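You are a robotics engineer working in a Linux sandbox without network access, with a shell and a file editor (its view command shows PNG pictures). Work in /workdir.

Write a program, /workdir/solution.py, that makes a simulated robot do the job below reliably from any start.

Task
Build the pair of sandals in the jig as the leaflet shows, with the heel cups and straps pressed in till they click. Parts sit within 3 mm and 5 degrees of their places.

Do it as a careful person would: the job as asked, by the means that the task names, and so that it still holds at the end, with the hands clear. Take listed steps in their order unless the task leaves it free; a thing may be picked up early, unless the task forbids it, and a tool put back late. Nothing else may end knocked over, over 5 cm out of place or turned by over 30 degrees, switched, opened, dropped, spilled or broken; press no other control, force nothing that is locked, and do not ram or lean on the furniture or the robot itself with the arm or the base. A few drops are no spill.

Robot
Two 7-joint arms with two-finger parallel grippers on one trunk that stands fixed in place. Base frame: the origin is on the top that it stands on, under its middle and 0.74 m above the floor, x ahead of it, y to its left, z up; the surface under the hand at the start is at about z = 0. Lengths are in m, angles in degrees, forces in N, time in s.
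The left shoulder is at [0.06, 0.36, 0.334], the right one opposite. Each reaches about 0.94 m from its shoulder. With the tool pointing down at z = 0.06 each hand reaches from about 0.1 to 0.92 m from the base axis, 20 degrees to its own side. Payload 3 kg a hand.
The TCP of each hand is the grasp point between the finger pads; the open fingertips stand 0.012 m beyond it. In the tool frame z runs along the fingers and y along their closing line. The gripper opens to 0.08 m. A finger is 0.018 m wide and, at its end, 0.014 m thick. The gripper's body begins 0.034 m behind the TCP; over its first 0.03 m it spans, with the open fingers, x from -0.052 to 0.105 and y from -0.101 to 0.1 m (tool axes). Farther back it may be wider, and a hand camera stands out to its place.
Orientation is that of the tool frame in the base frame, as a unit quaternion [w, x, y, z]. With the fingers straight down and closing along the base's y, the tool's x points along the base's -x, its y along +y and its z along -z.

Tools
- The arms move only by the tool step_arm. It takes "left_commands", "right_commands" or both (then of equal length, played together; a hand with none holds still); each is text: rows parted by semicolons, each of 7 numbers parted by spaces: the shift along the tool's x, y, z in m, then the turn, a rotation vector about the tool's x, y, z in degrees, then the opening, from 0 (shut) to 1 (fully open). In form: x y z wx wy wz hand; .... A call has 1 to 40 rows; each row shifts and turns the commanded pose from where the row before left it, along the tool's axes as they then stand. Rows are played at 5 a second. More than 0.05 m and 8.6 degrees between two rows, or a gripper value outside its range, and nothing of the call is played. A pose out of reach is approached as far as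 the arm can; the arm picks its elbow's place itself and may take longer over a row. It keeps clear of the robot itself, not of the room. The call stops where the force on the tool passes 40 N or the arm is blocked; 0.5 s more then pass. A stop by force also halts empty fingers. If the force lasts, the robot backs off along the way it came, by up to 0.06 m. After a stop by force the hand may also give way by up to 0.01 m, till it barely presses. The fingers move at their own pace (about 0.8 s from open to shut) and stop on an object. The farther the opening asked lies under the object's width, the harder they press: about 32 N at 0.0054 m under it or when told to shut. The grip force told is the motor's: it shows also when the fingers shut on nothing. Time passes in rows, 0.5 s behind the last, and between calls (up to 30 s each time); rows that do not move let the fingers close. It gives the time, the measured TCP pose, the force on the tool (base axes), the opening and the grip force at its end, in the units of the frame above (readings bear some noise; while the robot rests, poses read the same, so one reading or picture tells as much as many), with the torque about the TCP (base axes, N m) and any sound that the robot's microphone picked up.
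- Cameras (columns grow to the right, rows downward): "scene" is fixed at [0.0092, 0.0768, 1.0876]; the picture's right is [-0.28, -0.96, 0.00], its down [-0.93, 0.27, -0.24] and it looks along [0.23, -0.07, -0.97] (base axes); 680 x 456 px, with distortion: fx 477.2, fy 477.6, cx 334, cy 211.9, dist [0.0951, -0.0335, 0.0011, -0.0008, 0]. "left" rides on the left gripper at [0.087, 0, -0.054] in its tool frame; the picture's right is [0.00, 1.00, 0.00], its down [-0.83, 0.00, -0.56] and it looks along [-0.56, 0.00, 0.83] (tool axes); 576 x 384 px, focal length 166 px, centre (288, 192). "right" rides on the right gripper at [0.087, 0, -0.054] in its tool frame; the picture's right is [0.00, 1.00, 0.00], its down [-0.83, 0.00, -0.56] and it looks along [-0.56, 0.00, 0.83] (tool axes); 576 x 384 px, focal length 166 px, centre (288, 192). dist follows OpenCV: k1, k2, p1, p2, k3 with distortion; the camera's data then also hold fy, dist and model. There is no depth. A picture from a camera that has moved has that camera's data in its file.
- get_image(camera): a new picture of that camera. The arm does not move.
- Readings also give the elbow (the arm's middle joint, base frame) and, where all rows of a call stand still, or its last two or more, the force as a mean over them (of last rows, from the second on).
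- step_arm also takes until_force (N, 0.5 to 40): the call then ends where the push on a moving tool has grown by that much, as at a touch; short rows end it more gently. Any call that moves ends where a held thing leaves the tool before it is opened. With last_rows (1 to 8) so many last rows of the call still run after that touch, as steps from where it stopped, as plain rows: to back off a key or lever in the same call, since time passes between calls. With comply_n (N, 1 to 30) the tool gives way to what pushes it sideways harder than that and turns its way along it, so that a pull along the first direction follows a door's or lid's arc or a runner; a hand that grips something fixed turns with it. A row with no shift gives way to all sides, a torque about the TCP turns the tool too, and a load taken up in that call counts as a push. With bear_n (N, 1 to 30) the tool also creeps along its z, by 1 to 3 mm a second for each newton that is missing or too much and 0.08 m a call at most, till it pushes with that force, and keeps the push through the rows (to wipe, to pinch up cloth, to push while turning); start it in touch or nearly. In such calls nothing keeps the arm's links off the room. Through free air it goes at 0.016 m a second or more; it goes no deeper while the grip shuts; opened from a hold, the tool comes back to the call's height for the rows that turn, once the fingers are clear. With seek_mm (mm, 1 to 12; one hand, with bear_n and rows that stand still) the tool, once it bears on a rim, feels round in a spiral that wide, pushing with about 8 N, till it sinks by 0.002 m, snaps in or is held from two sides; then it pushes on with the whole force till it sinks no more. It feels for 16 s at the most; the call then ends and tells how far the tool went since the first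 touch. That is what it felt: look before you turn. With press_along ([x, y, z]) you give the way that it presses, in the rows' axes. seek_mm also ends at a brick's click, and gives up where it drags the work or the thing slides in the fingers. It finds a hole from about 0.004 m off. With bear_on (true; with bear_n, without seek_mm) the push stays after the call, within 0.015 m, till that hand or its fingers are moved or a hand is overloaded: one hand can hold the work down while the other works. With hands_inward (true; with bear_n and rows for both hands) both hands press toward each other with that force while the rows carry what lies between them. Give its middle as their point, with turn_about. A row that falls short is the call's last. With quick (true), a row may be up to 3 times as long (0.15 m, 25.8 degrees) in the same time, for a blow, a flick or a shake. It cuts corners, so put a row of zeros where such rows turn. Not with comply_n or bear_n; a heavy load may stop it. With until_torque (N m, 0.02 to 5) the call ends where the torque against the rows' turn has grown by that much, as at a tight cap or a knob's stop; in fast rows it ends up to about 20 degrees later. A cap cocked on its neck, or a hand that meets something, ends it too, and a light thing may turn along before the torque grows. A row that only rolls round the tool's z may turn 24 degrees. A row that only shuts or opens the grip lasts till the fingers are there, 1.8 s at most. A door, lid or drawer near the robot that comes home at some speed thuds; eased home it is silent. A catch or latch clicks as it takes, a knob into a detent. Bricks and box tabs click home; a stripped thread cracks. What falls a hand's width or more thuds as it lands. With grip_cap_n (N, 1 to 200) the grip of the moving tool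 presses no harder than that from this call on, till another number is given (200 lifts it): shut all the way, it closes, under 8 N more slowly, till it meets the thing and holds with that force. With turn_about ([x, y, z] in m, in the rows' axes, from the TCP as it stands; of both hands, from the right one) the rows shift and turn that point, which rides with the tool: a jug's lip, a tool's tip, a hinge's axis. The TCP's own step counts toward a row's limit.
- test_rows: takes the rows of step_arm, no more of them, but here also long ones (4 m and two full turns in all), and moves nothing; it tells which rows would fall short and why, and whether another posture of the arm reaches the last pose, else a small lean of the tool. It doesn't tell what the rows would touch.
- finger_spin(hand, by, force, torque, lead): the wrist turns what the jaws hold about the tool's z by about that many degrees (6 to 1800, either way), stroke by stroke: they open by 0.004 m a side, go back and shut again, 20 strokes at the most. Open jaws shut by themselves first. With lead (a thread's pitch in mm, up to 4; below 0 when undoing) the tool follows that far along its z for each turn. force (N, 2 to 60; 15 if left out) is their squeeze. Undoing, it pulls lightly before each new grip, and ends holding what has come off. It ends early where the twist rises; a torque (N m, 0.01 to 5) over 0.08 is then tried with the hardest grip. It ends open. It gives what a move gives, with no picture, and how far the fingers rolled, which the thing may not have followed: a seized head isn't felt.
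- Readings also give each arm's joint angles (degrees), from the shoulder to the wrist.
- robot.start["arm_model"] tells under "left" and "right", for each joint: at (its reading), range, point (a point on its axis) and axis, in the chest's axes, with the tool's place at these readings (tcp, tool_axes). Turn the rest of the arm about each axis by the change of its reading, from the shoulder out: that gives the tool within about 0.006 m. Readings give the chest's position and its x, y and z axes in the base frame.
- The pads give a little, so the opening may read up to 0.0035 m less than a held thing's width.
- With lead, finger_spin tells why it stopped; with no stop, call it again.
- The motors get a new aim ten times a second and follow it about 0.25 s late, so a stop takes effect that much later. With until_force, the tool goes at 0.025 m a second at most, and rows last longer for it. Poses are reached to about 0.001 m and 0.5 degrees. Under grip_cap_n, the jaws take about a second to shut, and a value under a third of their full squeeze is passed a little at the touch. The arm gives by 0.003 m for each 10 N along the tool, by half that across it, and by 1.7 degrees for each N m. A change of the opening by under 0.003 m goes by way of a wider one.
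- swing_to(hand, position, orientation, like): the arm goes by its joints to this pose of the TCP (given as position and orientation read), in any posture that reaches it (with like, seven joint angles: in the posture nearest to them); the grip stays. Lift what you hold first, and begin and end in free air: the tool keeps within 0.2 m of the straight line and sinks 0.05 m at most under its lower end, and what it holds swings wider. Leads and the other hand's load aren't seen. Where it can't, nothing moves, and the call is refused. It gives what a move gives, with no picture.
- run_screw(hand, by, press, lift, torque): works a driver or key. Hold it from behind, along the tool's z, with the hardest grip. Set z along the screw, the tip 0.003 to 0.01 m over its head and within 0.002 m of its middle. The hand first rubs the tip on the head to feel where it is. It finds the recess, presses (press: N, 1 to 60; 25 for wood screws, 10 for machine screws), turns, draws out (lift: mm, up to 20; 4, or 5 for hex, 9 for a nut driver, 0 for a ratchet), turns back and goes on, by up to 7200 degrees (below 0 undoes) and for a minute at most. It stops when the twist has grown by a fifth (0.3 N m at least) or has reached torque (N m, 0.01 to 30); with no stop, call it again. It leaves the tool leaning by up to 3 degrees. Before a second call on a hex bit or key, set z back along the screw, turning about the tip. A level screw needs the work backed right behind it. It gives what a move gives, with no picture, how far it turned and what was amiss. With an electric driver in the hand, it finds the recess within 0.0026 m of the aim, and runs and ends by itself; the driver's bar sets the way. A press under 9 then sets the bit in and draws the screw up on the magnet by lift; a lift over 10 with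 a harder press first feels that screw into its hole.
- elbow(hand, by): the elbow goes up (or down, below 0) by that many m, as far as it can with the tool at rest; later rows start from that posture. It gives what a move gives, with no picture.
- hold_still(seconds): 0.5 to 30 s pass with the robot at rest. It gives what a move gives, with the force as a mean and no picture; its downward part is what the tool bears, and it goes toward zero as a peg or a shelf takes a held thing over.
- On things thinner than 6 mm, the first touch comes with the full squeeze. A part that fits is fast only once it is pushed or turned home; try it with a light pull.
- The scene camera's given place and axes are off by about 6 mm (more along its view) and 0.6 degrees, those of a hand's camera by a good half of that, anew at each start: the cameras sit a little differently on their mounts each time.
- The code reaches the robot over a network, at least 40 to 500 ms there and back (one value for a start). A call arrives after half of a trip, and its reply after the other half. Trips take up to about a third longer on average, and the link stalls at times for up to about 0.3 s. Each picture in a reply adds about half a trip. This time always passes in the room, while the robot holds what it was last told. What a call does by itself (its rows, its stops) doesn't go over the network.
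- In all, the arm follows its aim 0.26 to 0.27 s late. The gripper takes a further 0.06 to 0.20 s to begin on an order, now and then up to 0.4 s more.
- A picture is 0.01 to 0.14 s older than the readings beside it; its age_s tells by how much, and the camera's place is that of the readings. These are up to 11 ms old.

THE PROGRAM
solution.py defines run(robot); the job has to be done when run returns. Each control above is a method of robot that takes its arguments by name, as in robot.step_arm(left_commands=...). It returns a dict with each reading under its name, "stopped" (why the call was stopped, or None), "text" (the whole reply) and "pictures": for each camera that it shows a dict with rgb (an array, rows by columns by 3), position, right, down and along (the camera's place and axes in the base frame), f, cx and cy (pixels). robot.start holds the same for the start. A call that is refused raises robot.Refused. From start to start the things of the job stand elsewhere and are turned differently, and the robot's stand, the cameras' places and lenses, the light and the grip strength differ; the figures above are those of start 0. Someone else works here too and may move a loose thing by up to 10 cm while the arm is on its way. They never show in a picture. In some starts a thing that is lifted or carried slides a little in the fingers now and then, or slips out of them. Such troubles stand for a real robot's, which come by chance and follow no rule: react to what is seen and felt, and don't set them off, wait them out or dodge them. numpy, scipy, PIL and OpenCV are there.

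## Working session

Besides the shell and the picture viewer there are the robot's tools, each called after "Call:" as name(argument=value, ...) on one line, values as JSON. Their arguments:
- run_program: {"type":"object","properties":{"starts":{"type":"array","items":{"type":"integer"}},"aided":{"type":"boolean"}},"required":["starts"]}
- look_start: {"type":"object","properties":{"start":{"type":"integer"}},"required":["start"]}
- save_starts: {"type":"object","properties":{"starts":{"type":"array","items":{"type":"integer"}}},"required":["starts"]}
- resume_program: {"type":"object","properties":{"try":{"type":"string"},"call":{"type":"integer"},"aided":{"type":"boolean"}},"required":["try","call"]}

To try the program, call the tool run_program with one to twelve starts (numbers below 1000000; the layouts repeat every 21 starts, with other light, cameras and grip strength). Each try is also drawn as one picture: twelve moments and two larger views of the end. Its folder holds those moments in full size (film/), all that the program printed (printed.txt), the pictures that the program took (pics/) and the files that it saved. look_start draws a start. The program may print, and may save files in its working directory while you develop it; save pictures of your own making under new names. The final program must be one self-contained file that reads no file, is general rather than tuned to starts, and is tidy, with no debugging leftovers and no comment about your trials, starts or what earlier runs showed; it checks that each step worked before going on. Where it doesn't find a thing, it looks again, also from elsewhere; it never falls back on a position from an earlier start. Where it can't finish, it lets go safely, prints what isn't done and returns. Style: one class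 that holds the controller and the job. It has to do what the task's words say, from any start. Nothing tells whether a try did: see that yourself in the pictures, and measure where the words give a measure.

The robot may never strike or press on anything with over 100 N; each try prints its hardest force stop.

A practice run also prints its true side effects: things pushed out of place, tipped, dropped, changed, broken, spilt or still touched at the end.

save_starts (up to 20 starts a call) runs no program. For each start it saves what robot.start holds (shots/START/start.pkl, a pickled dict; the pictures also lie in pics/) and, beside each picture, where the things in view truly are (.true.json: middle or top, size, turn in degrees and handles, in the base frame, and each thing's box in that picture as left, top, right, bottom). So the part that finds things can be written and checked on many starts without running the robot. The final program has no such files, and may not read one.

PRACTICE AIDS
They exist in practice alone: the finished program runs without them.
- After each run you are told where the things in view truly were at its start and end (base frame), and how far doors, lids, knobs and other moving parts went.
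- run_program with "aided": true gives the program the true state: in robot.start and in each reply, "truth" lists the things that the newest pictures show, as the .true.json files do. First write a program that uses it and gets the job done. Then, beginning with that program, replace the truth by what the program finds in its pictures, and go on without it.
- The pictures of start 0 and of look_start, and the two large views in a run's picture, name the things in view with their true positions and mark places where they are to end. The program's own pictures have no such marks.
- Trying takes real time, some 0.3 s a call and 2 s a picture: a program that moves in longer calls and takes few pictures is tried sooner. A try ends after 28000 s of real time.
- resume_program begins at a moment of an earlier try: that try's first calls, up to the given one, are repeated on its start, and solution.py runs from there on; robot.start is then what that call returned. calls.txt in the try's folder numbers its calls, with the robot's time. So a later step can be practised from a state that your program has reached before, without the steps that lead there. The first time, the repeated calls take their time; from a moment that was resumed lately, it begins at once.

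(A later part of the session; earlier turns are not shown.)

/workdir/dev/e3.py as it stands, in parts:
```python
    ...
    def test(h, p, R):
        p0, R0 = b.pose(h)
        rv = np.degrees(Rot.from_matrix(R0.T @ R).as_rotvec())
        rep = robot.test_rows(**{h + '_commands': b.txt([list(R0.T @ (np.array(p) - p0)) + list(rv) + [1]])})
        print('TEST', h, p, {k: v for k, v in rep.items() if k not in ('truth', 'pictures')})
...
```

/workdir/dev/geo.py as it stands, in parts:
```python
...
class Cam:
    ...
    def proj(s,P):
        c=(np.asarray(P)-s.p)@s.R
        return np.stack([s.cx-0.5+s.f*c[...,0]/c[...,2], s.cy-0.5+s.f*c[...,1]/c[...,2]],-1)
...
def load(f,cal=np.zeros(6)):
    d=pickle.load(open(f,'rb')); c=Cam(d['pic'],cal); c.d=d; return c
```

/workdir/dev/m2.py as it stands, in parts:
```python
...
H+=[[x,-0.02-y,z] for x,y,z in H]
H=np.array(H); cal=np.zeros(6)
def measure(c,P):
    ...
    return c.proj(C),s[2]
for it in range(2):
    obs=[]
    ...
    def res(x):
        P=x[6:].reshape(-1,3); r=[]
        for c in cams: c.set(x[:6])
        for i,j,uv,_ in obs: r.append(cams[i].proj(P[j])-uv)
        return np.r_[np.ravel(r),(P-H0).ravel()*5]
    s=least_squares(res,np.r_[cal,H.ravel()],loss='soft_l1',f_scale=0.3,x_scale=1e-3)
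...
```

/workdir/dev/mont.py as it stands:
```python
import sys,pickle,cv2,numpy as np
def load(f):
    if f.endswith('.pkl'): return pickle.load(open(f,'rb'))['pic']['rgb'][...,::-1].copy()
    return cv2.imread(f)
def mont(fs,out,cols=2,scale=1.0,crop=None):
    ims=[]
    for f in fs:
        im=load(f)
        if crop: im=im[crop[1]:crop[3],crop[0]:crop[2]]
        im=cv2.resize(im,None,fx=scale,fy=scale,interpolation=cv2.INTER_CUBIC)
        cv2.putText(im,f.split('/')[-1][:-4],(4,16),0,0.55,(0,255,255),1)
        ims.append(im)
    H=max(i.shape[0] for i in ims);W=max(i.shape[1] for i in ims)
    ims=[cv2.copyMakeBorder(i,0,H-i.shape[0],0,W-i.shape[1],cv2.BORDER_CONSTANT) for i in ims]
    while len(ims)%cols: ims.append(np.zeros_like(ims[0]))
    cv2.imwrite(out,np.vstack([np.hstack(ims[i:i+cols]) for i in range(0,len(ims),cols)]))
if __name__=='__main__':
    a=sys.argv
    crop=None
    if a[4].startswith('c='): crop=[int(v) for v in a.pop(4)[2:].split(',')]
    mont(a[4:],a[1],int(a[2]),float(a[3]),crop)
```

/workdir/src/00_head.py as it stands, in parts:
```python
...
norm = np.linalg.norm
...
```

Call:
run_program(starts=[1], aided=true)

```text
start 1: the program ran to its end; ended at 250 s after 138 calls; force stops 0; side effects: none; picture: runs/006_start1/film.png
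truly, at the start (base frame, m): left sandal outsole middle [0.412, 0.365, 0.02], turned 0.0 degrees; left sandal midsole middle [0.412, 0.17, 0.022], turned 0.0 degrees; left sandal footbed middle [0.412, 0.268, 0.02], turned 0.0 degrees; heel cushion middle [0.252, 0.145, 0.021], turned -90.0 degrees; right sandal outsole middle [0.412, -0.385, 0.02], turned 0.0 degrees; right sandal midsole middle [0.412, -0.19, 0.022], turned 0.0 degrees; right sandal footbed middle [0.412, -0.288, 0.02], turned 0.0 degrees; heel cushion middle [0.252, -0.165, 0.021], turned -90.0 degrees; heel cup middle [0.184, 0.213, 0.025], turned -31.0 degrees; instep strap middle [0.198, 0.008, 0.016], turned 0.0 degrees; toe strap middle [0.255, 0.473, 0.023], turned -15.0 degrees; heel cup middle [0.209, -0.477, 0.025], turned -113.0 degrees; instep strap middle [0.181, -0.099, 0.01], turned -92.0 degrees; toe strap middle [0.191, -0.347, 0.023], turned 175.0 degrees; sandal leaflet middle [0.639, -0.002, 0.133], turned -91.0 degrees; sandal jig middle [0.367, -0.01, 0.03], turned -90.0 degrees
truly, at the end (base frame, m): left sandal outsole middle [0.412, 0.365, 0.02], turned 0.0 degrees; left sandal midsole middle [0.412, 0.17, 0.022], turned 0.0 degrees; left sandal footbed middle [0.412, 0.268, 0.02], turned 0.0 degrees; heel cushion middle [0.252, 0.145, 0.021], turned -90.0 degrees; right sandal outsole middle [0.412, -0.385, 0.02], turned 0.0 degrees; right sandal midsole middle [0.412, -0.19, 0.022], turned 0.0 degrees; right sandal footbed middle [0.412, -0.288, 0.02], turned 0.0 degrees; heel cushion middle [0.252, -0.165, 0.021], turned -90.0 degrees; heel cup middle [0.184, 0.213, 0.025], turned -31.0 degrees; instep strap middle [0.198, 0.008, 0.016], turned 0.0 degrees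; toe strap middle [0.255, 0.473, 0.023], turned -15.0 degrees; instep strap middle [0.181, -0.099, 0.01], turned -92.0 degrees; toe strap middle [0.191, -0.347, 0.023], turned 175.0 degrees; sandal jig middle [0.367, -0.01, 0.03], turned -90.0 degrees; sandal board middle [0.367, -0.01, 0.015], turned -90.0 degrees; sandal leaflet middle [0.639, -0.002, 0.133], turned -91.0 degrees
[-38. -47.  57. 147.   8.  77.  48.] dq 1.6 err [-0.1  0.1 -0. ] 0.2 dt 2.7 clear 0.061
right swing None [-46. -35.  74. 133. -19.  80. 115.] dq 0.3 err [ 0.4 -0.4  0.4] 0.24 dt 2.6 clear 0.063
right swing None [ -3. -58.  46. 143. -15. 106. 107.] dq 0.7 err [ 0.2 -0.6 -0.2] 0.42 dt 2.9 clear 0.037
right swing None [ 19. -47.  17. 150. -12.  82.  71.] dq 0.9 err [-0.1  0.3  0.4] 0.39 dt 2.5 clear 0.126
right swing None [ 40. -37. -12. 157.  -8.  59.  35.] dq 1.8 err [ 0.1  0.2 -0.5] 0.16 dt 1.9 clear 0.073
left swing None [ 14.  -9.  36. 140.   7.  47. -45.] dq 3.2 err [-0.3 -0.1 -0. ] 0.36 dt 2.6 clear 0.049
right swing None [ 26. -28.  -9. 157.   6.  49.  -7.] dq 0.7 err [ 0.  -0.1  0.1] 0.16 dt 2.4 clear 0.087
right swing None [ 13. -20.  -8. 157.  18.  40. -49.] dq 0.4 err [ 0.2 -0.1 -0.1] 0.2 dt 2.1 clear 0.081
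right swing None [  81.  -37.  -43.  162.   62.   20. -109.] dq 0.9 err [-0.1  0.1  0.4] 0.21 dt 2.9 clear 0.012
right swing None [ 28. -45.   3. 158.  51.  46. -57.] dq 0.2 err [-0.4 -0.3  0.2] 0.2 dt 3.2 clear 0.035
right swing None [-25. -54.  49. 155.  39.  72.  -5.] dq 0.6 err [-0.2 -0.4 -0. ] 0.43 dt 2.5 clear 0.037
no clear 0.005506299436092377
right swing None [ 20. -42.   9. 158.  56.  51. -61.] dq 0.9 err [-0.1  0.4 -0.2] 0.28 dt 2.5 clear 0.033
right swing None [  65.  -32.  -31.  162.   72.   30. -117.] dq 1.3 err [-0.1  0.  -0.4] 0.17 dt 2.4 clear 0.026
right swing None [ 19. -42.   9. 158.  56.  52. -61.] dq 0.3 err [-0.2 -0.4 -0.1] 0.38 dt 3.0 clear 0.033
right swing None [-25. -54.  49. 155.  39.  72.  -5.] dq 0.5 err [-0.3  0.2 -0. ] 0.32 dt 2.3 clear 0.037
no clear -0.004161819815635681
right swing None [  5. -48.  20. 161.  53.  60. -57.] dq 0.2 err [ 0.4 -0.2  0.1] 0.26 dt 2.4 clear 0.060
right swing None [  34.  -42.   -9.  167.   66.   48. -109.] dq 0.2 err [-0.6  0.6  0. ] 0.3 dt 2.3 clear 0.055
right swing None [  5. -48.  20. 161.  53.  60. -57.] dq 0.2 err [-0.2 -0.3  0.1] 0.16 dt 2.8 clear 0.060
right swing None [-25. -54.  49. 155.  39.  72.  -5.] dq 0.5 err [ 0.3 -0.1 -0.1] 0.11 dt 2.4 clear 0.037
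left swing None [ -8. -34.  42. 151.  10.  56.  19.] dq 0.8 err [-0.1  0.5 -0.2] 0.23 dt 2.6 clear 0.110
left swing None [-34. -60.  52. 162.  14.  65.  83.] dq 0.4 err [-0.2  0.6 -0.3] 0.15 dt 2.5 clear 0.055
right swing None [-40.  -3.  75. 145.  17.  75. -57.] dq 5.1 err [-0.2 -0.1 -0.2] 0.27 dt 3.1 clear 0.069
right swing None [ -56.   48.  102.  135.   -5.   78. -109.] dq 1.9 err [0.4 0.  0.5] 0.31 dt 2.6 clear 0.051
```

```bash
cd /workdir; R=runs/006_start1; grep -v swing $R/printed.txt | cut -c1-250; ls $R | tr '\n' ' '; awk '{for(i=1;i<=NF;i++) if($i=="dq") print $(i+1)}' $R/printed.txt | sort -n | tail -5; python3 dev/mont.py v/a.png 4 0.8 c=60,20,516,300 $R/ins*.pkl $R/cup*.pkl $R/toe*.pkl; python3 dev/mont.py v/b.png 2 1.3 $R/room*.pkl $R/fin*.pkl
```

```text
no clear -0.007391162216663361
REFUSED it found no way there; nothing moved [ 13.8 -61.7 108.8 173.2 133.7  29.4 -45. ] [0.01491335]
REFUSED it found no way there; nothing moved [-122.4   23.    98.6  171.5  118.6  -19.9 -189. ] [0.00973336]
REFUSED it found no way there; nothing moved [-55.3   9.   48.5 165.5 131.8 -31.4  -5. ] [0.0270904]
no clear 0.0037756864086933503
no clear -0.008971779171619766
REFUSED it found no way there; nothing moved [ 31.7   7.6  30.1 173.2 125.4 -28.1 -45. ] [0.01167946]
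no clear 0.005506299436092377
no clear -0.004161819815635681
cal00.pkl cal01.pkl cal02.pkl cal03.pkl cal04.pkl cal05.pkl cal06.pkl cal07.pkl cal08.pkl cal09.pkl cal10.pkl cal11.pkl cal12.pkl cal13.pkl calls.txt cup000.pkl cup090.pkl cup135.pkl cup180.pkl cup270.pkl film film.png fin0.pkl fin1.pkl fin2.pkl ins090.pkl ins135.pkl ins180.pkl ins225.pkl ins270.pkl ins315.pkl pics printed.txt room0.pkl room1.pkl room2.pkl room3.pkl solution.py toe000.pkl toe090.pkl toe135.pkl toe180.pkl toe225.pkl toe270.pkl 7.7
8.6
10.2
10.4
13.6
```

View /workdir/v/a.png

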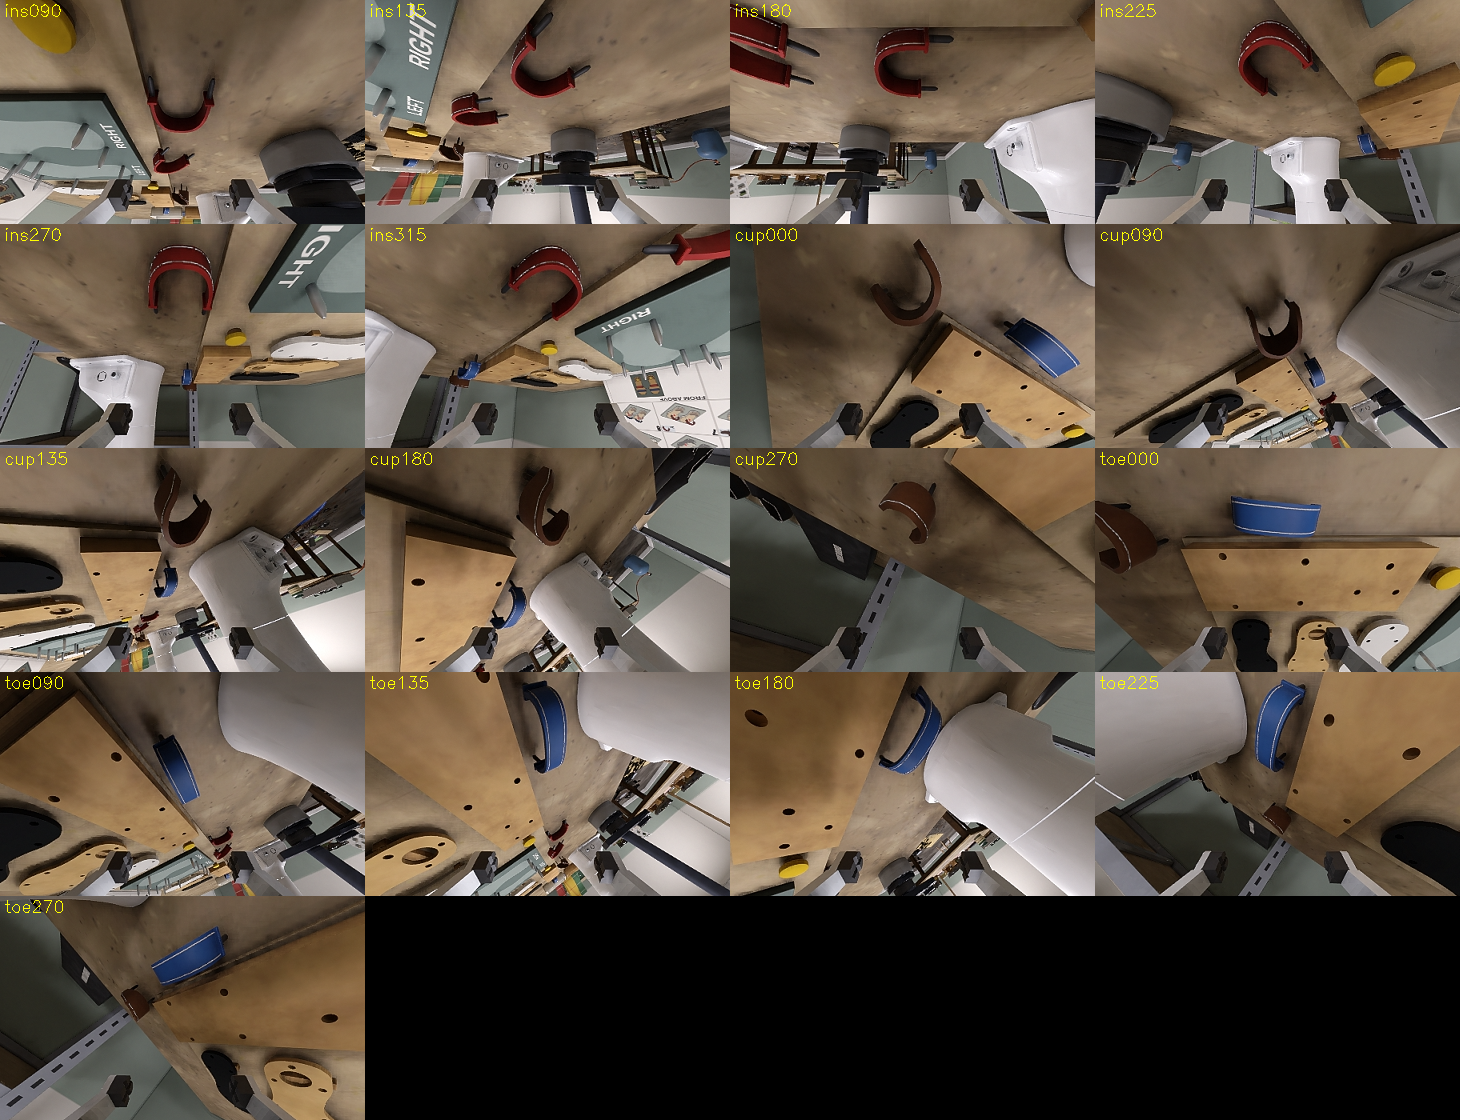

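View /workdir/v/b.png

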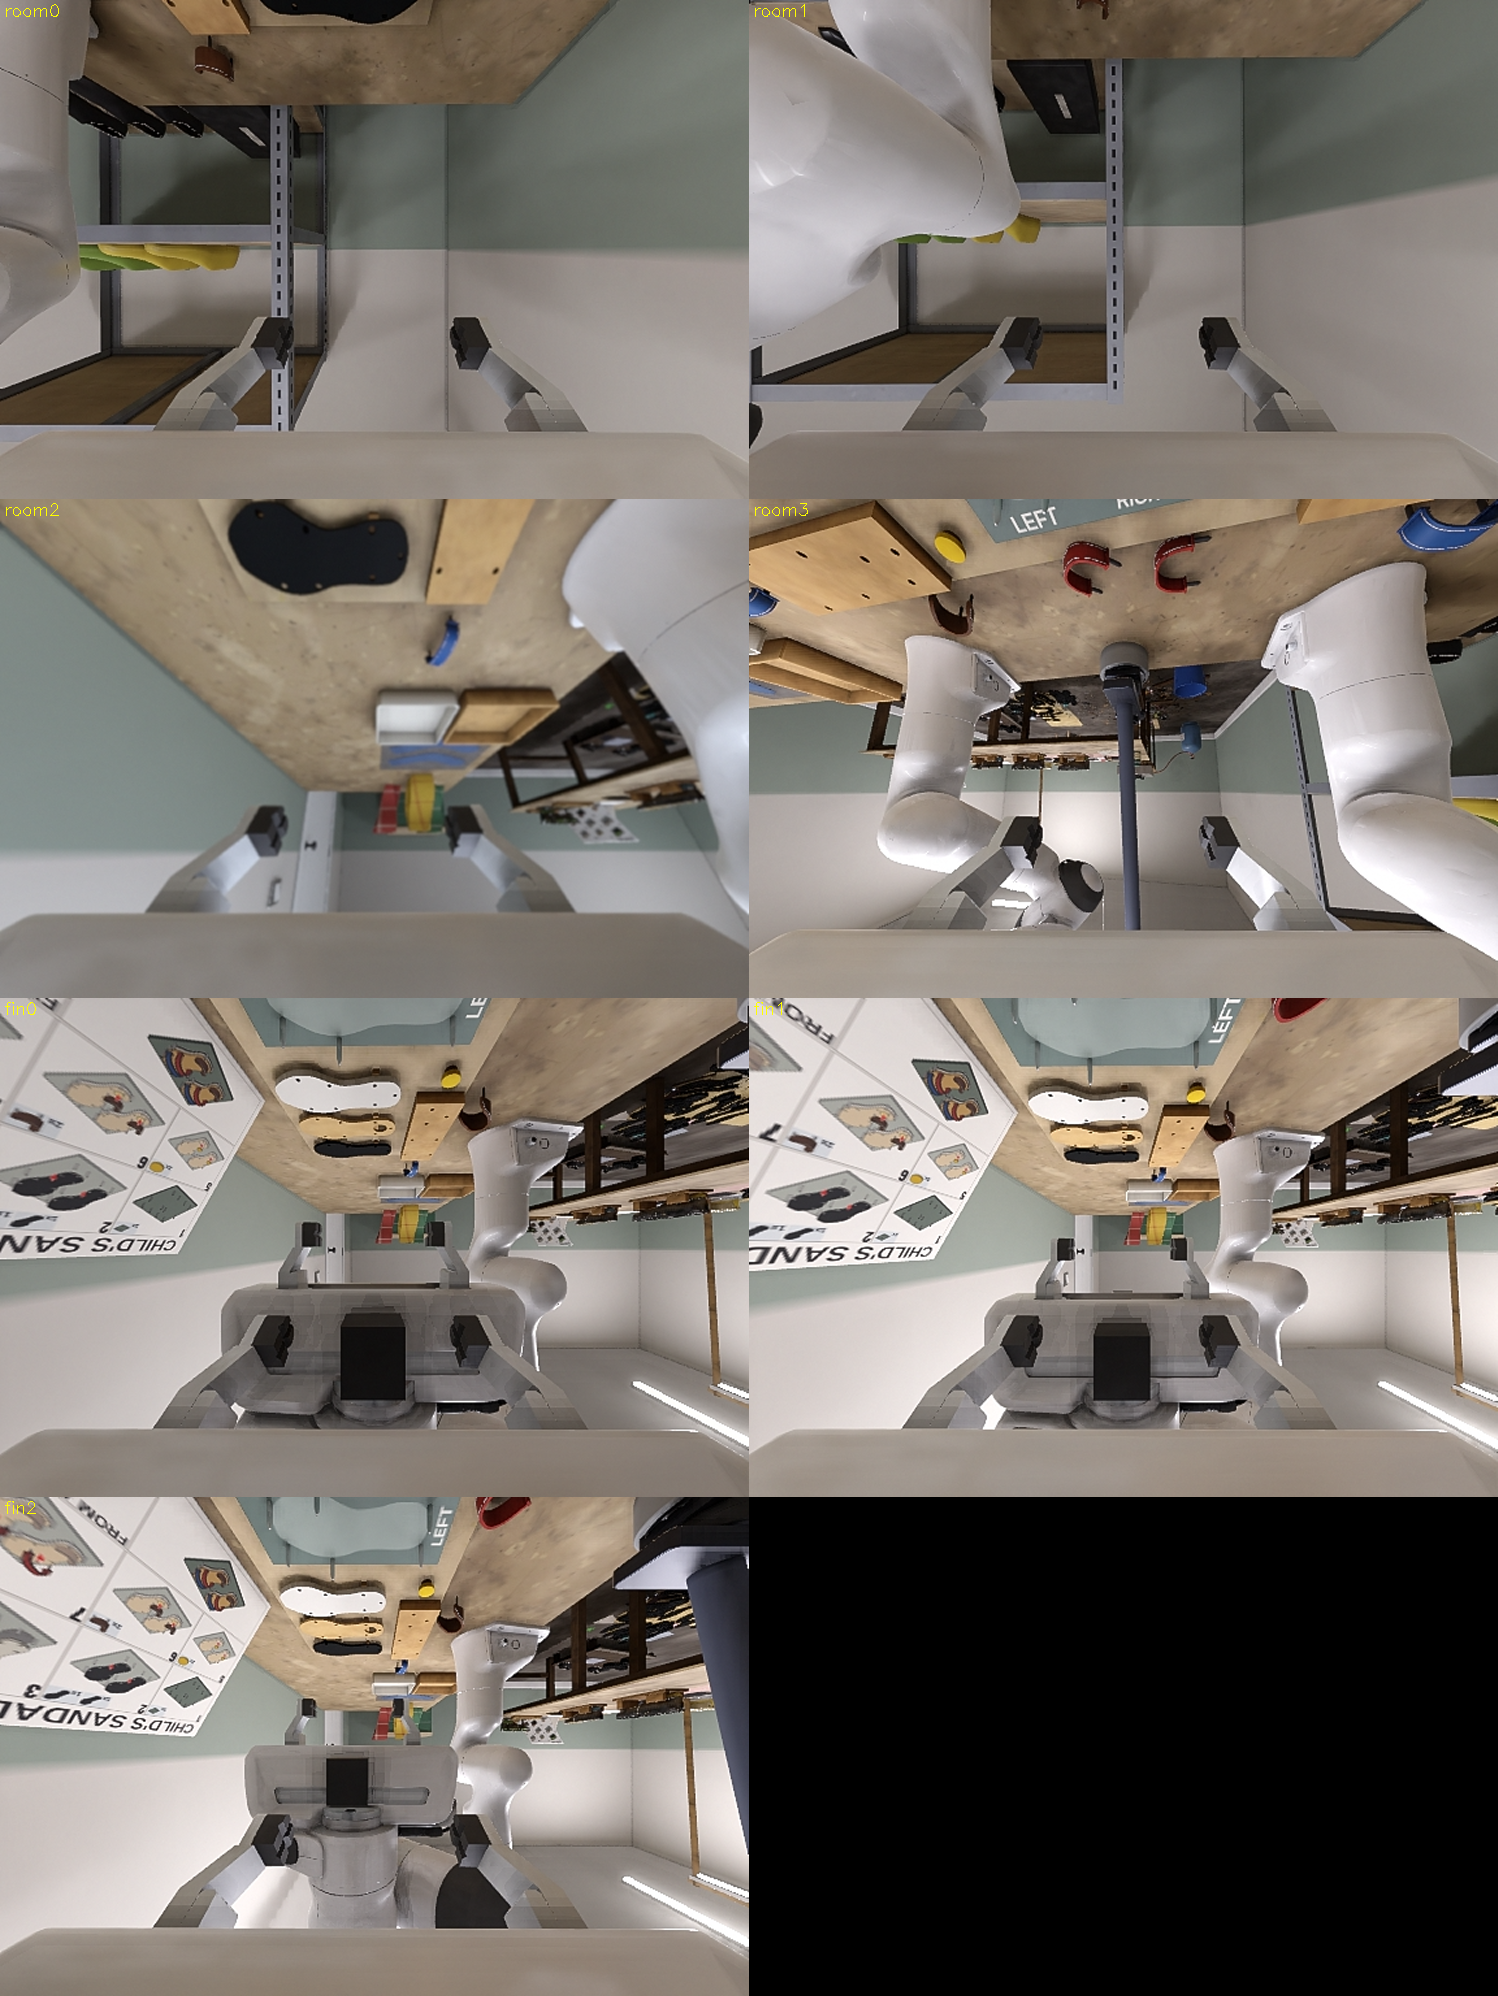

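```bash
cd /workdir && grep swing runs/006_start1/printed.txt | sed 's/.*\[\(.*\)\] dq \([0-9.]*\).*clear/\1 \2/' | awk '{print $4,$6,$8,$9}' | sort -n | tail -12 | tr '\n' ';'; echo; grep swing runs/006_start1/printed.txt | sed 's/.*\[\(.*\)\] dq \([0-9.]*\).*clear/\1 \2/' | sort -k9 -n | head -8;  sed -e "s#^cams=.*#cams=[load(R+n+'.pkl') for n in names]+[load('runs/006_start1/cal%02d.pkl'%i) for i in range(14)]; names+=['cal%02d'%i for i in range(14)]#" -e "s/cal=np.zeros(6)$/cal=np.array([-0.002,-0.002,-0.002,0.003,-0.004,0])/" -e "s/for it in range(2):/for it in range(3):/" -e "s/(P-H0).ravel()\*5/(P-H0).ravel()*1/" dev/m2.py > dev/m2b.py; python3 dev/m2b.py
```

```text
172. 30. 0.3 0.056;172. 41. 2.4 0.041;172. 58. 0.6 0.073;172. 83. 4.7 0.006;173. 24. 1.7 0.034;173. 25. 0.6 0.049;173. 45. 1.1 0.041;173. 49. 1.5 0.006;173. 52. 5.2 0.012;173. 57. 1.3 0.006;173. 57. 2.0 0.006;173. 60. 2.1 0.014;
 -49.  -17.   48.  173.    6.   57. -133. 1.3 0.006
 56. -25. -69. 173.  -4.  49. -77. 1.5 0.006
 69. -20. -56. 173. -10.  57. -93. 2.0 0.006
-23. -91. 108. 172.  70.  83.  19. 4.7 0.006
-59. -45.  89. 171.  34.  60.  59. 2.1 0.006
 -88.   26.   87.  168.  106.  -29. -141. 10.4 0.009
  -9.   12.  -20.  163. -142.  -32.   51. 0.7 0.010
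  81.  -37.  -43.  162.   62.   20. -109. 0.9 0.012
194 cal [ 1.83892353 -2.47015844 -5.05757908] [ 0.2109621  -0.23704004  0.07707179] rms 0.08591521790818035 0.1440657766353506
250 cal [ 1.84755028 -2.43076931 -5.05260843] [ 0.22341824 -0.24635436  0.08526451] rms 0.08109917765845864 0.14091976593315814
251 cal [ 1.84600265 -2.42690812 -5.05941841] [ 0.2236625  -0.24664709  0.08468182] rms 0.08059888204832077 0.14112244657073075
top0 14 [-0.22  0.  ] [0.09 0.07]
top1 15 [-0.02 -0.19] [0.09 0.08]
top2 12 [0.08 0.09] [0.06 0.04]
top3 12 [-0.07  0.05] [0.08 0.06]
top4 23 [0.   0.06] [0.12 0.09]
top5 23 [-0.02  0.01] [0.04 0.07]
dn0 3 [0.09 0.11] [0.03 0.05]
dn1 5 [-0.12 -0.1 ] [0.07 0.09]
dn2 10 [0.04 0.12] [0.09 0.09]
dn3 9 [0.1  0.03] [0.13 0.06]
cal00 13 [ 0.12 -0.21] [0.08 0.1 ]
cal01 13 [-0.03 -0.14] [0.08 0.06]
cal02 14 [ 0.15 -0.11] [0.07 0.09]
cal03 12 [-0.02  0.15] [0.07 0.09]
cal04 12 [-0.07  0.03] [0.07 0.06]
cal05 10 [-0.32  0.08] [0.07 0.08]
cal06 13 [-0.07  0.03] [0.05 0.05]
cal07 12 [ 0.08 -0.06] [0.07 0.07]
cal08 14 [0.26 0.01] [0.2  0.12]
cal10 7 [-0.14  0.01] [0.12 0.06]
cal11 1 [-0.03 -0.1 ] [0. 0.]
cal12 1 [ 0.07 -0.01] [0. 0.]
cal13 3 [-0.14  0.14] [0.06 0.07]
0 [ 264.1 -260.9   28.2] 9 3.43
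1 [ 264.1 -219.9   28.3] 11 3.46
2 [ 279.6 -320.4   28.3] 10 3.46
3 [ 285.1 -395.4   28.3] 8 3.47
4 [ 223.1 -395.3   28.2] 3 3.45
5 [ 228.6 -320.3   28.4] 5 3.35
6 [ 233.6 -240.4   28.3] 8 3.42
7 [ 328.1 -190.4   25.2] 19 3.04
8 [ 358.6 -169.9   25.2] 19 3.01
9 [ 358.6 -210.9   25.2] 19 3.03
10 [ 423.3 -220.3   25.1] 13 3.22
11 [ 423.3 -169.2   25.2] 12 3.19
12 [ 463.9 -220.5   25.2] 9 3.21
13 [ 463.9 -158.4   25.3] 8 3.23
14 [ 328.1 -287.9   21.2] 14 3.06
15 [ 358.6 -267.4   21.2] 15 3.07
16 [ 358.6 -308.4   21.3] 12 3.05
17 [ 423.2 -317.7   21.2] 8 3.28
18 [ 423.2 -266.8   21.2] 8 3.26
19 [ 464.  -318.    21.2] 4 3.29
20 [ 463.9 -255.9   21.3] 3 3.3
21 [265.7 237.6  30.3] 1 3.35
22 [265.6 197.3  30.2] 1 3.37
23 [286.5 297.7  29. ] 0 0.0
24 [292.1 370.   29. ] 0 0.0
25 [230. 372.  29.] 0 0.0
26 [233.7 300.7  29. ] 0 0.0
27 [233.7 219.6  28.3] 1 3.39
28 [328.2 169.3  25.5] 4 2.96
29 [358.6 149.1  25.4] 4 2.99
30 [358.6 190.2  25.2] 4 2.89
31 [423.1 199.2  25.5] 3 3.19
32 [423.1 148.2  25.5] 4 3.18
33 [463.8 199.5  25.4] 3 3.13
34 [463.1 136.6  26.4] 2 3.11
35 [328.3 266.2  21.8] 1 3.0
36 [358.5 247.   21. ] 1 2.94
37 [358.5 287.1  21.5] 1 2.97
38 [423.2 296.8  21.2] 1 3.13
39 [423.5 247.   20.4] 1 3.14
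40 [463.7 296.8  21.4] 1 3.21
41 [464.3 236.4  20.1] 1 3.14
```

```bash
cd /workdir && cat > dev/m4.py <<'EOF'
import sys; sys.path.insert(0,'dev')
from geo import *
from scipy.ndimage import map_coordinates, gaussian_filter1d
np.set_printoptions(suppress=True,linewidth=160,precision=2)
cal=np.load('dev/cal1r.npy')
cams=[load('runs/004_start1/%s.pkl'%n,cal) for n in 'top0 top1 top2 top3 top4 top5 dn0 dn1 dn2 dn3'.split()]+[load('runs/006_start1/cal%02d.pkl'%i,cal) for i in range(14)]
def stack(x0,x1,y0,y1,z,res=0.00025,minel=0.6):
    xs=np.arange(x1,x0,-res); ys=np.arange(y1,y0,-res)
    P=np.stack(np.broadcast_arrays(xs[:,None],ys[None,:],z),-1); L=[]
    for c in cams:
        uv=c.proj(P).astype(np.float32); d=P-c.p
        ok=(uv[...,0]>2)&(uv[...,0]<573)&(uv[...,1]>2)&(uv[...,1]<240)&(-d[...,2]/np.linalg.norm(d,axis=-1)>minel)&((d@c.R)[...,2]>0)
        im=cv2.remap(c.rgb,uv[...,0],uv[...,1],cv2.INTER_CUBIC).astype(np.float16); im[~ok]=np.nan
        if ok.mean()>0.1: L.append(im)
    return np.array(L)
if __name__=='__main__':
    import warnings; warnings.simplefilter('ignore')
    for z in (0.0155,0.016,0.0165,0.017,0.0175):
        L=stack(0.25,0.275,-0.1,0.08,z,0.0004).astype(np.float32)[...,1]
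        print(z,np.nanmean(np.abs(L-np.nanmedian(L,0))))
    L=stack(0.2,0.53,-0.45,0.12,0.0163,0.0005); im=np.nan_to_num(np.nanmedian(L.astype(np.float32),0)).astype(np.uint8)
    cv2.imwrite('v/a.png',im[...,::-1])
EOF
python3 dev/m4.py
```

```text
0.0155 16.830414
0.016 16.5612
0.0165 16.262564
0.017 15.800152
0.0175 15.186245
```

View /workdir/v/a.png

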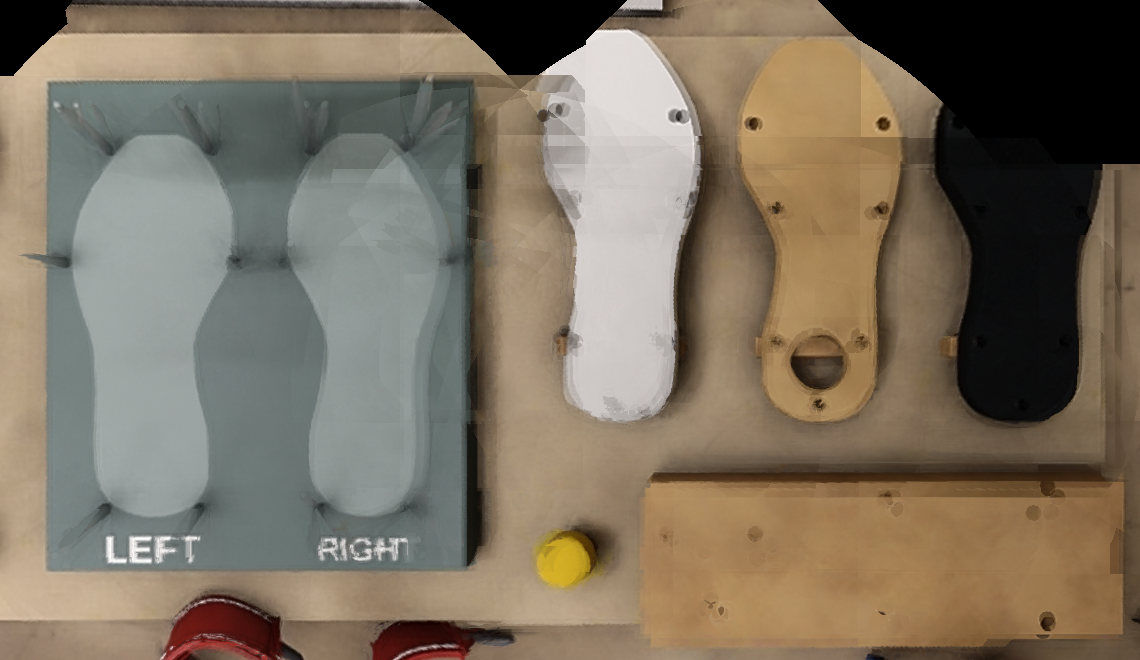

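```bash
cd /workdir && cat > dev/m5.py <<'EOF'
from m4 import *
import warnings; warnings.simplefilter('ignore')
from scipy.optimize import least_squares
for z in (0.019,0.0195,0.02,0.0205,0.021,0.0215):
    L=stack(0.25,0.27,-0.1,0.08,z,0.0004).astype(np.float32)[...,1]
    L=L-np.nanmean(L,(1,2),keepdims=True)
    print(z,np.nanmean(np.abs(L-np.nanmedian(L,0))))
def outline(box,z,test,col):
    res=0.00025
    L=stack(*box,z,res,0.7); im=np.nan_to_num(np.nanmedian(L.astype(np.float32),0))
    m=test(cv2.GaussianBlur(im,(0,0),2)).astype(np.uint8)
    m=cv2.morphologyEx(m,cv2.MORPH_OPEN,np.ones((9,9)))
    cs,_=cv2.findContours(m,cv2.RETR_EXTERNAL,cv2.CHAIN_APPROX_NONE); c=max(cs,key=len)[:,0].astype(float)
    c=gaussian_filter1d(c,4,axis=0,mode='wrap')[::4]
    P=np.c_[box[1]-c[:,1]*res,box[3]-c[:,0]*res,np.full(len(c),z)]
    for it in range(2):
        t=gaussian_filter1d(P,2,axis=0,order=1,mode='wrap'); n=np.c_[t[:,1],-t[:,0],0*t[:,0]]; n/=np.linalg.norm(n,axis=1)[:,None]
        if ((P-P.mean(0))*n).sum()<0: n=-n
        s=np.arange(-0.003,0.003,0.0001); O=[];K=[]
        for cam in cams:
            d=P-cam.p; uv=cam.proj(P[:,None]+n[:,None]*s[None,:,None])
            ok=(uv[:,30,0]>8)&(uv[:,30,0]<568)&(uv[:,30,1]>8)&(uv[:,30,1]<(240 if col[0] else 240))&(-d[:,2]/np.linalg.norm(d,axis=1)>0.5)&((d@cam.R)[:,2]>0)
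            if col[1]: ok&=((d*n).sum(1)>0.002)
            g=cam.rgb.astype(np.float32)@np.array(col[2],np.float32)
            p=-gaussian_filter1d(map_coordinates(g,[uv[...,1],uv[...,0]],order=1),4,axis=1,order=1,mode='nearest')
            ok&=p.max(1)>0.8
            O.append(np.where(ok,s[p.argmax(1)],np.nan)); K.append((d*n).sum(1)/-d[:,2])
        O=np.array(O);K=np.array(K); o=np.nanmedian(O,0); r=O-o; k=K-np.nanmean(np.where(np.isnan(O),np.nan,K),0); ok=np.abs(r)<0.0006
        print('n',np.isfinite(O).sum(0).min(),np.median(np.isfinite(O).sum(0)),'mad',np.nanmedian(np.abs(r))*1e3,'dz',-(r[ok]*k[ok]).sum()/(k[ok]**2).sum()*1e3)
        P=P+n*gaussian_filter1d(np.nan_to_num(o),0.8,mode='wrap')[:,None]
    return P,im
zj=0.0202
Pr,im1=outline((0.262,0.475,-0.11,-0.014),zj,lambda im:im[...,1]>cv2.blur(im[...,1],(301,301))+4,(1,0,(.33,.33,.33)))
Pl,im2=outline((0.262,0.475,-0.006,0.09),zj,lambda im:im[...,1]>cv2.blur(im[...,1],(301,301))+4,(1,0,(.33,.33,.33)))
Pm,im3=outline((0.31,0.515,-0.24,-0.14),0.0252,lambda im:im[...,2]>150,(1,1,(0,0,1)))
np.savez('dev/outl.npz',Pr=Pr,Pl=Pl,Pm=Pm)
for P in (Pr,Pl,Pm): print(P.min(0)*1e3,P.max(0)*1e3,(P.min(0)+P.max(0))*500)
L=stack(0.235,0.5,-0.125,0.105,zj,0.00025); im=np.nan_to_num(np.nanmedian(L.astype(np.float32),0)).astype(np.uint8)
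cen=lambda P:(P.min(0)+P.max(0))/2
for P,col in ((Pr,(255,0,0)),(Pl,(255,0,0)),(Pm-cen(Pm)+cen(Pr),(0,0,255))):
    for p in P: cv2.circle(im,(int((0.105-p[1])/0.00025),int((0.5-p[0])/0.00025)),1,col,-1)
cv2.imwrite('v/a.png',im[...,::-1])
EOF
cd /workdir && PYTHONPATH=dev python3 dev/m5.py
```

```text
Traceback (most recent call last):
  File "/workdir/dev/m5.py", line 1, in <module>
    from m4 import *
  File "/workdir/dev/m4.py", line 2, in <module>
    from geo import *
  File "/workdir/dev/geo.py", line 1, in <module>
    import pickle, numpy as np, cv2
ModuleNotFoundError: No module named 'cv2'
```

View /workdir/v/a.png

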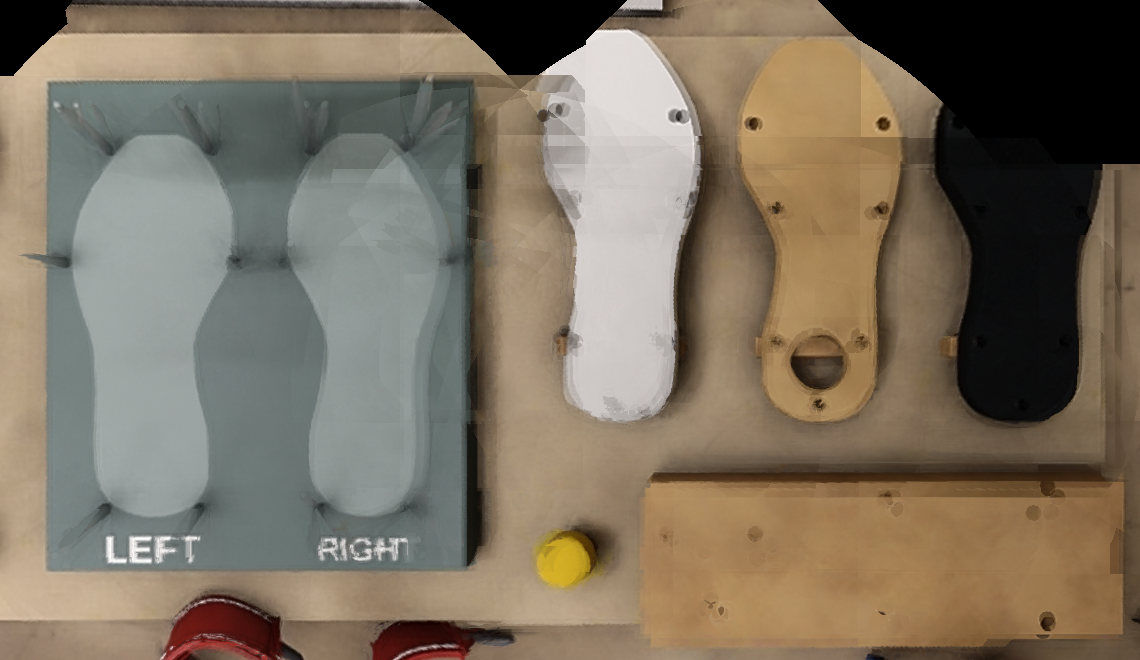

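```bash
cd /workdir && python3 dev/m5.py
```

```text
0.019 12.228712
0.0195 10.77517
0.02 9.463908
0.0205 9.225203
0.021 10.151707
0.0215 11.311974
n 0 12.0 mad 0.14999999999999974 dz -0.008086303442025496
n 0 12.0 mad 0.14999999999999974 dz -0.007375271080756182
n 0 7.0 mad 0.10000000000000026 dz -0.004599778835066473
n 0 7.0 mad 0.09999999999999983 dz 0.0010660403060819227
n 0 7.0 mad 0.09999999999999983 dz -0.03270572492579185
n 0 7.0 mad 0.09999999999999983 dz -0.035686496322683
[ 274.33 -102.37   20.2 ] [460.12 -23.3   20.2 ] [367.22 -62.83  20.2 ]
[274.35   2.63  20.2 ] [460.04  82.48  20.2 ] [367.19  42.56  20.2 ]
[ 319.45 -230.3    25.2 ] [ 481.56 -151.41   25.2 ] [ 400.51 -190.86   25.2 ]
```

View /workdir/v/a.png

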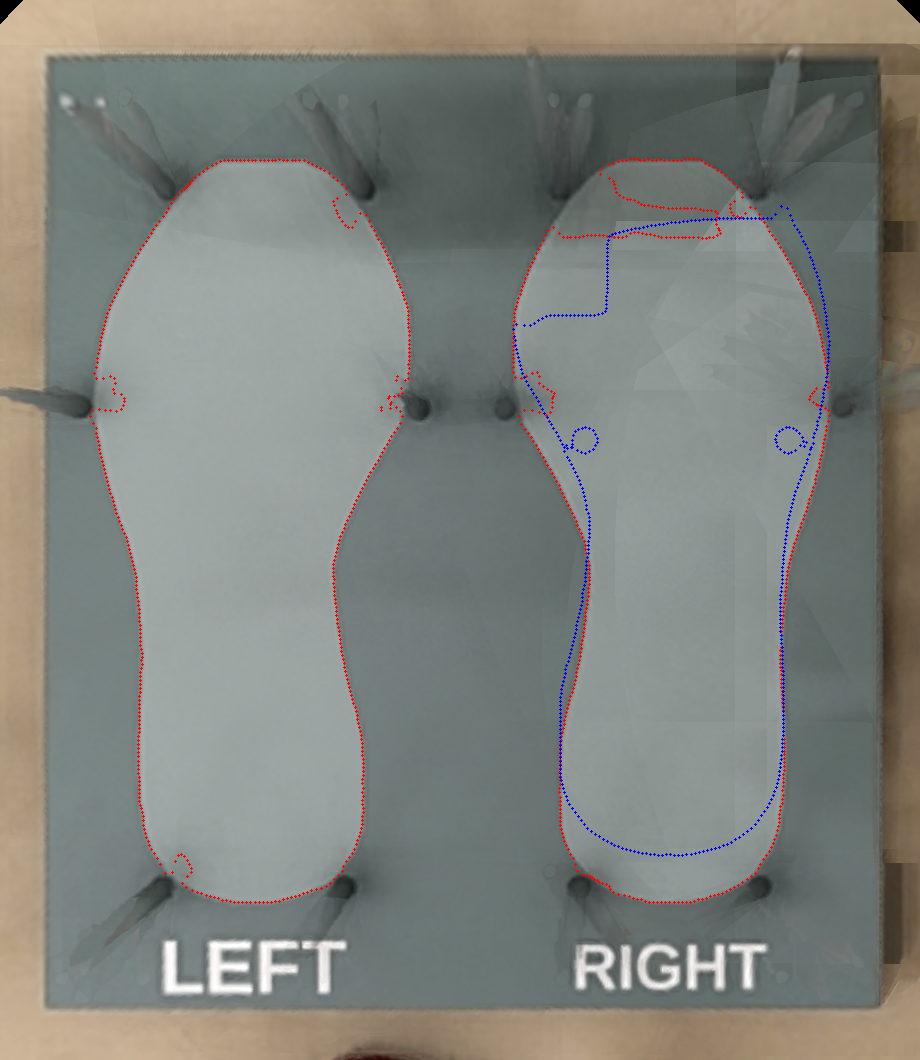

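```bash
cd /workdir && cat > dev/m6.py <<'EOF'
from m4 import *
import warnings; warnings.simplefilter('ignore')
from scipy.optimize import least_squares
from scipy.spatial import cKDTree
d=np.load('dev/outl.npz'); zj=0.0203
J=np.array([0.3672,-0.0101]); off=0.0527
L=d['Pl'][:,:2]-J-[0,off]
m=np.zeros((900,500),np.uint8); cv2.fillPoly(m,[np.round(np.c_[L[:,1]*4000+250,L[:,0]*4000+450]).astype(np.int32)],1)
m=cv2.morphologyEx(m,cv2.MORPH_CLOSE,cv2.getStructuringElement(cv2.MORPH_ELLIPSE,(121,121)),borderValue=0)
c=max(cv2.findContours(m,cv2.RETR_EXTERNAL,cv2.CHAIN_APPROX_NONE)[0],key=len)[:,0].astype(float)
c=gaussian_filter1d(c,4,axis=0,mode='wrap')[::4]; S=np.c_[c[:,1]-450,c[:,0]-250]/4000
def normals(S):
    t=gaussian_filter1d(S,2,axis=0,order=1,mode='wrap'); n=np.c_[t[:,1],-t[:,0]]; n/=np.linalg.norm(n,axis=1)[:,None]
    return n if (S*n).sum()>0 else -n
def meas(P,n,col,far=False,thr=0.8):
    s=np.arange(-0.002,0.002,0.00005); O=[];K=[]
    for cam in cams:
        dd=P-cam.p; uv=cam.proj(P[:,None]+n[:,None]*s[None,:,None]); u=uv[:,40]
        ok=(u[:,0]>8)&(u[:,0]<568)&(u[:,1]>8)&((u[:,1]<240)|((u[:,1]<320)&(np.abs(u[:,0]-288)<55)))&(-dd[:,2]/np.linalg.norm(dd,axis=1)>0.5)&((dd@cam.R)[:,2]>0)
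        if far: ok&=((dd*n).sum(1)>0.002)
        g=cam.rgb.astype(np.float32)@np.array(col,np.float32)
        p=-gaussian_filter1d(map_coordinates(g,[uv[...,1],uv[...,0]],order=1),8,axis=1,order=1,mode='nearest')
        ok&=p.max(1)>thr/2
        O.append(np.where(ok,s[p.argmax(1)],np.nan))
    return np.array(O)
def w3(S,c,z,mir): return np.c_[S*[1,mir]+c,np.full(len(S),z)]
for it in range(3):
    n=normals(S)
    A=meas(w3(S,J+[0,off],zj,1),w3(n,0,0,1),(.33,.33,.33)); B=meas(w3(S,J-[0,off],zj,-1),w3(n,0,0,-1),(.33,.33,.33))
    a,b=np.nanmedian(A,0),np.nanmedian(B,0); ok=np.abs(a-b)<0.0006
    x=np.linalg.lstsq(np.c_[n,S[:,0]*n[:,1]-S[:,1]*n[:,0]][ok],(a-b)[ok],rcond=None)[0]; print('L-R',x*1e3)
    J[1]+=x[1]/2
    o=np.nanmedian(np.vstack([A,B]),0); S=S+n*gaussian_filter1d(np.nan_to_num(o),1.0,mode='wrap')[:,None]
    S=gaussian_filter1d(S,0.8,axis=0,mode='wrap')
print(J,S.min(0)*1e3,S.max(0)*1e3)
n=normals(S)
for name,c0,z,col in (('mid',[0.412,-0.1905],0.0252,(0,0,1)),('foot',[0.412,-0.288],0.0212,(1,0,-1)),('out',[0.412,-0.3855],0.0222,(-1,0,0))):
    c0=np.array(c0);th=0
    for it in range(3):
        Rm=np.array([[1,-th],[th,1]]); SS=(S*[1,-1])@Rm.T; nn=(n*[1,-1])@Rm.T
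        o=np.nanmedian(meas(w3(SS,c0,z,1),w3(nn,0,0,1),col,True),0); ok=np.isfinite(o)
        M=np.c_[nn,SS[:,0]*nn[:,1]-SS[:,1]*nn[:,0],np.ones(len(nn))][ok]
        r=least_squares(lambda x:(M@x-o[ok])*1e3,np.zeros(4),loss='soft_l1',f_scale=0.1); c0+=r.x[:2]; th+=r.x[2]
    print(name,c0*1e3,np.degrees(th),'grow',r.x[3]*1e3,'rms',r.fun.std(),ok.sum())
for nm,P,nn in (('front',[(0.4872,y) for y in np.arange(-0.1,0.08,0.005)],(1,0)),('back',[(0.2472,y) for y in np.arange(-0.1,0.08,0.005)],(-1,0)),('left',[(x,0.0949) for x in np.arange(0.26,0.48,0.005)],(0,1)),('right',[(x,-0.1151) for x in np.arange(0.26,0.48,0.005)],(0,-1))):
    P=np.array(P); print(nm,np.nanmedian(meas(w3(P,0,zj,1),w3(np.tile(nn,(len(P),1)),0,0,1),(-1,0,1),True))*1e3)
ap=cv2.approxPolyDP((S*1e3).astype(np.float32),0.13,True)[:,0]
print(len(ap)); print(', '.join('(%.1f, %.1f)'%tuple(p) for p in ap))
EOF
python3 dev/m6.py
```

```text
L-R [-0.01 -0.53 -0.21]
L-R [-0.01 -0.07  0.46]
L-R [-0.02  0.    0.41]
[ 0.37 -0.01] [-92.79 -39.66] [92.65 39.29]
mid [ 412.25 -191.08] 0.0045649409832597375 grow -0.05518539137690039 rms 0.12895701306711668 428
foot [ 412.22 -288.6 ] -0.024847473844386462 grow -0.061319445716713834 rms 0.12142625169691691 428
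out [ 412.15 -386.12] -0.03614690305389562 grow -0.2765880966139819 rms 0.18643674211735498 428
front -0.850000000000002
back -0.7000000000000023
left -1.0500000000000016
right -0.5000000000000027
71
(-92.8, -4.8), (-92.0, -8.5), (-90.5, -13.5), (-87.9, -19.2), (-86.5, -21.2), (-85.6, -22.0), (-79.7, -25.9), (-74.7, -27.6), (-72.7, -27.9), (-65.8, -28.1), (-57.8, -28.0), (-51.8, -27.7), (-44.8, -26.3), (-36.8, -24.1), (-29.8, -22.8), (-15.8, -21.0), (-10.7, -20.8), (-8.7, -20.8), (-2.6, -22.1), (4.4, -25.0), (13.4, -29.3), (25.3, -36.4), (29.2, -38.1), (31.2, -38.6), (35.1, -39.2), (40.3, -39.5), (48.2, -39.7), (53.2, -39.4), (56.2, -39.0), (61.2, -37.4), (71.1, -33.1), (77.0, -29.7), (83.2, -25.7), (88.2, -20.8), (90.3, -17.9), (91.8, -14.9), (92.5, -13.0), (92.6, -11.0), (92.6, 6.0), (92.1, 8.0), (89.7, 12.1), (88.0, 14.0), (83.3, 18.5), (75.3, 24.2), (70.4, 27.4), (64.4, 30.9), (56.3, 34.9), (50.3, 36.7), (42.3, 38.4), (33.3, 39.2), (31.3, 39.3), (24.2, 38.4), (14.2, 36.2), (5.2, 33.6), (-1.8, 31.0), (-6.8, 29.6), (-10.8, 28.8), (-21.8, 27.7), (-30.8, 27.1), (-52.7, 28.0), (-58.8, 28.0), (-66.8, 27.6), (-73.8, 26.7), (-75.8, 26.1), (-79.8, 24.4), (-85.5, 20.8), (-86.9, 19.2), (-88.2, 17.1), (-90.6, 12.0), (-92.5, 5.0), (-92.7, 3.0)
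```

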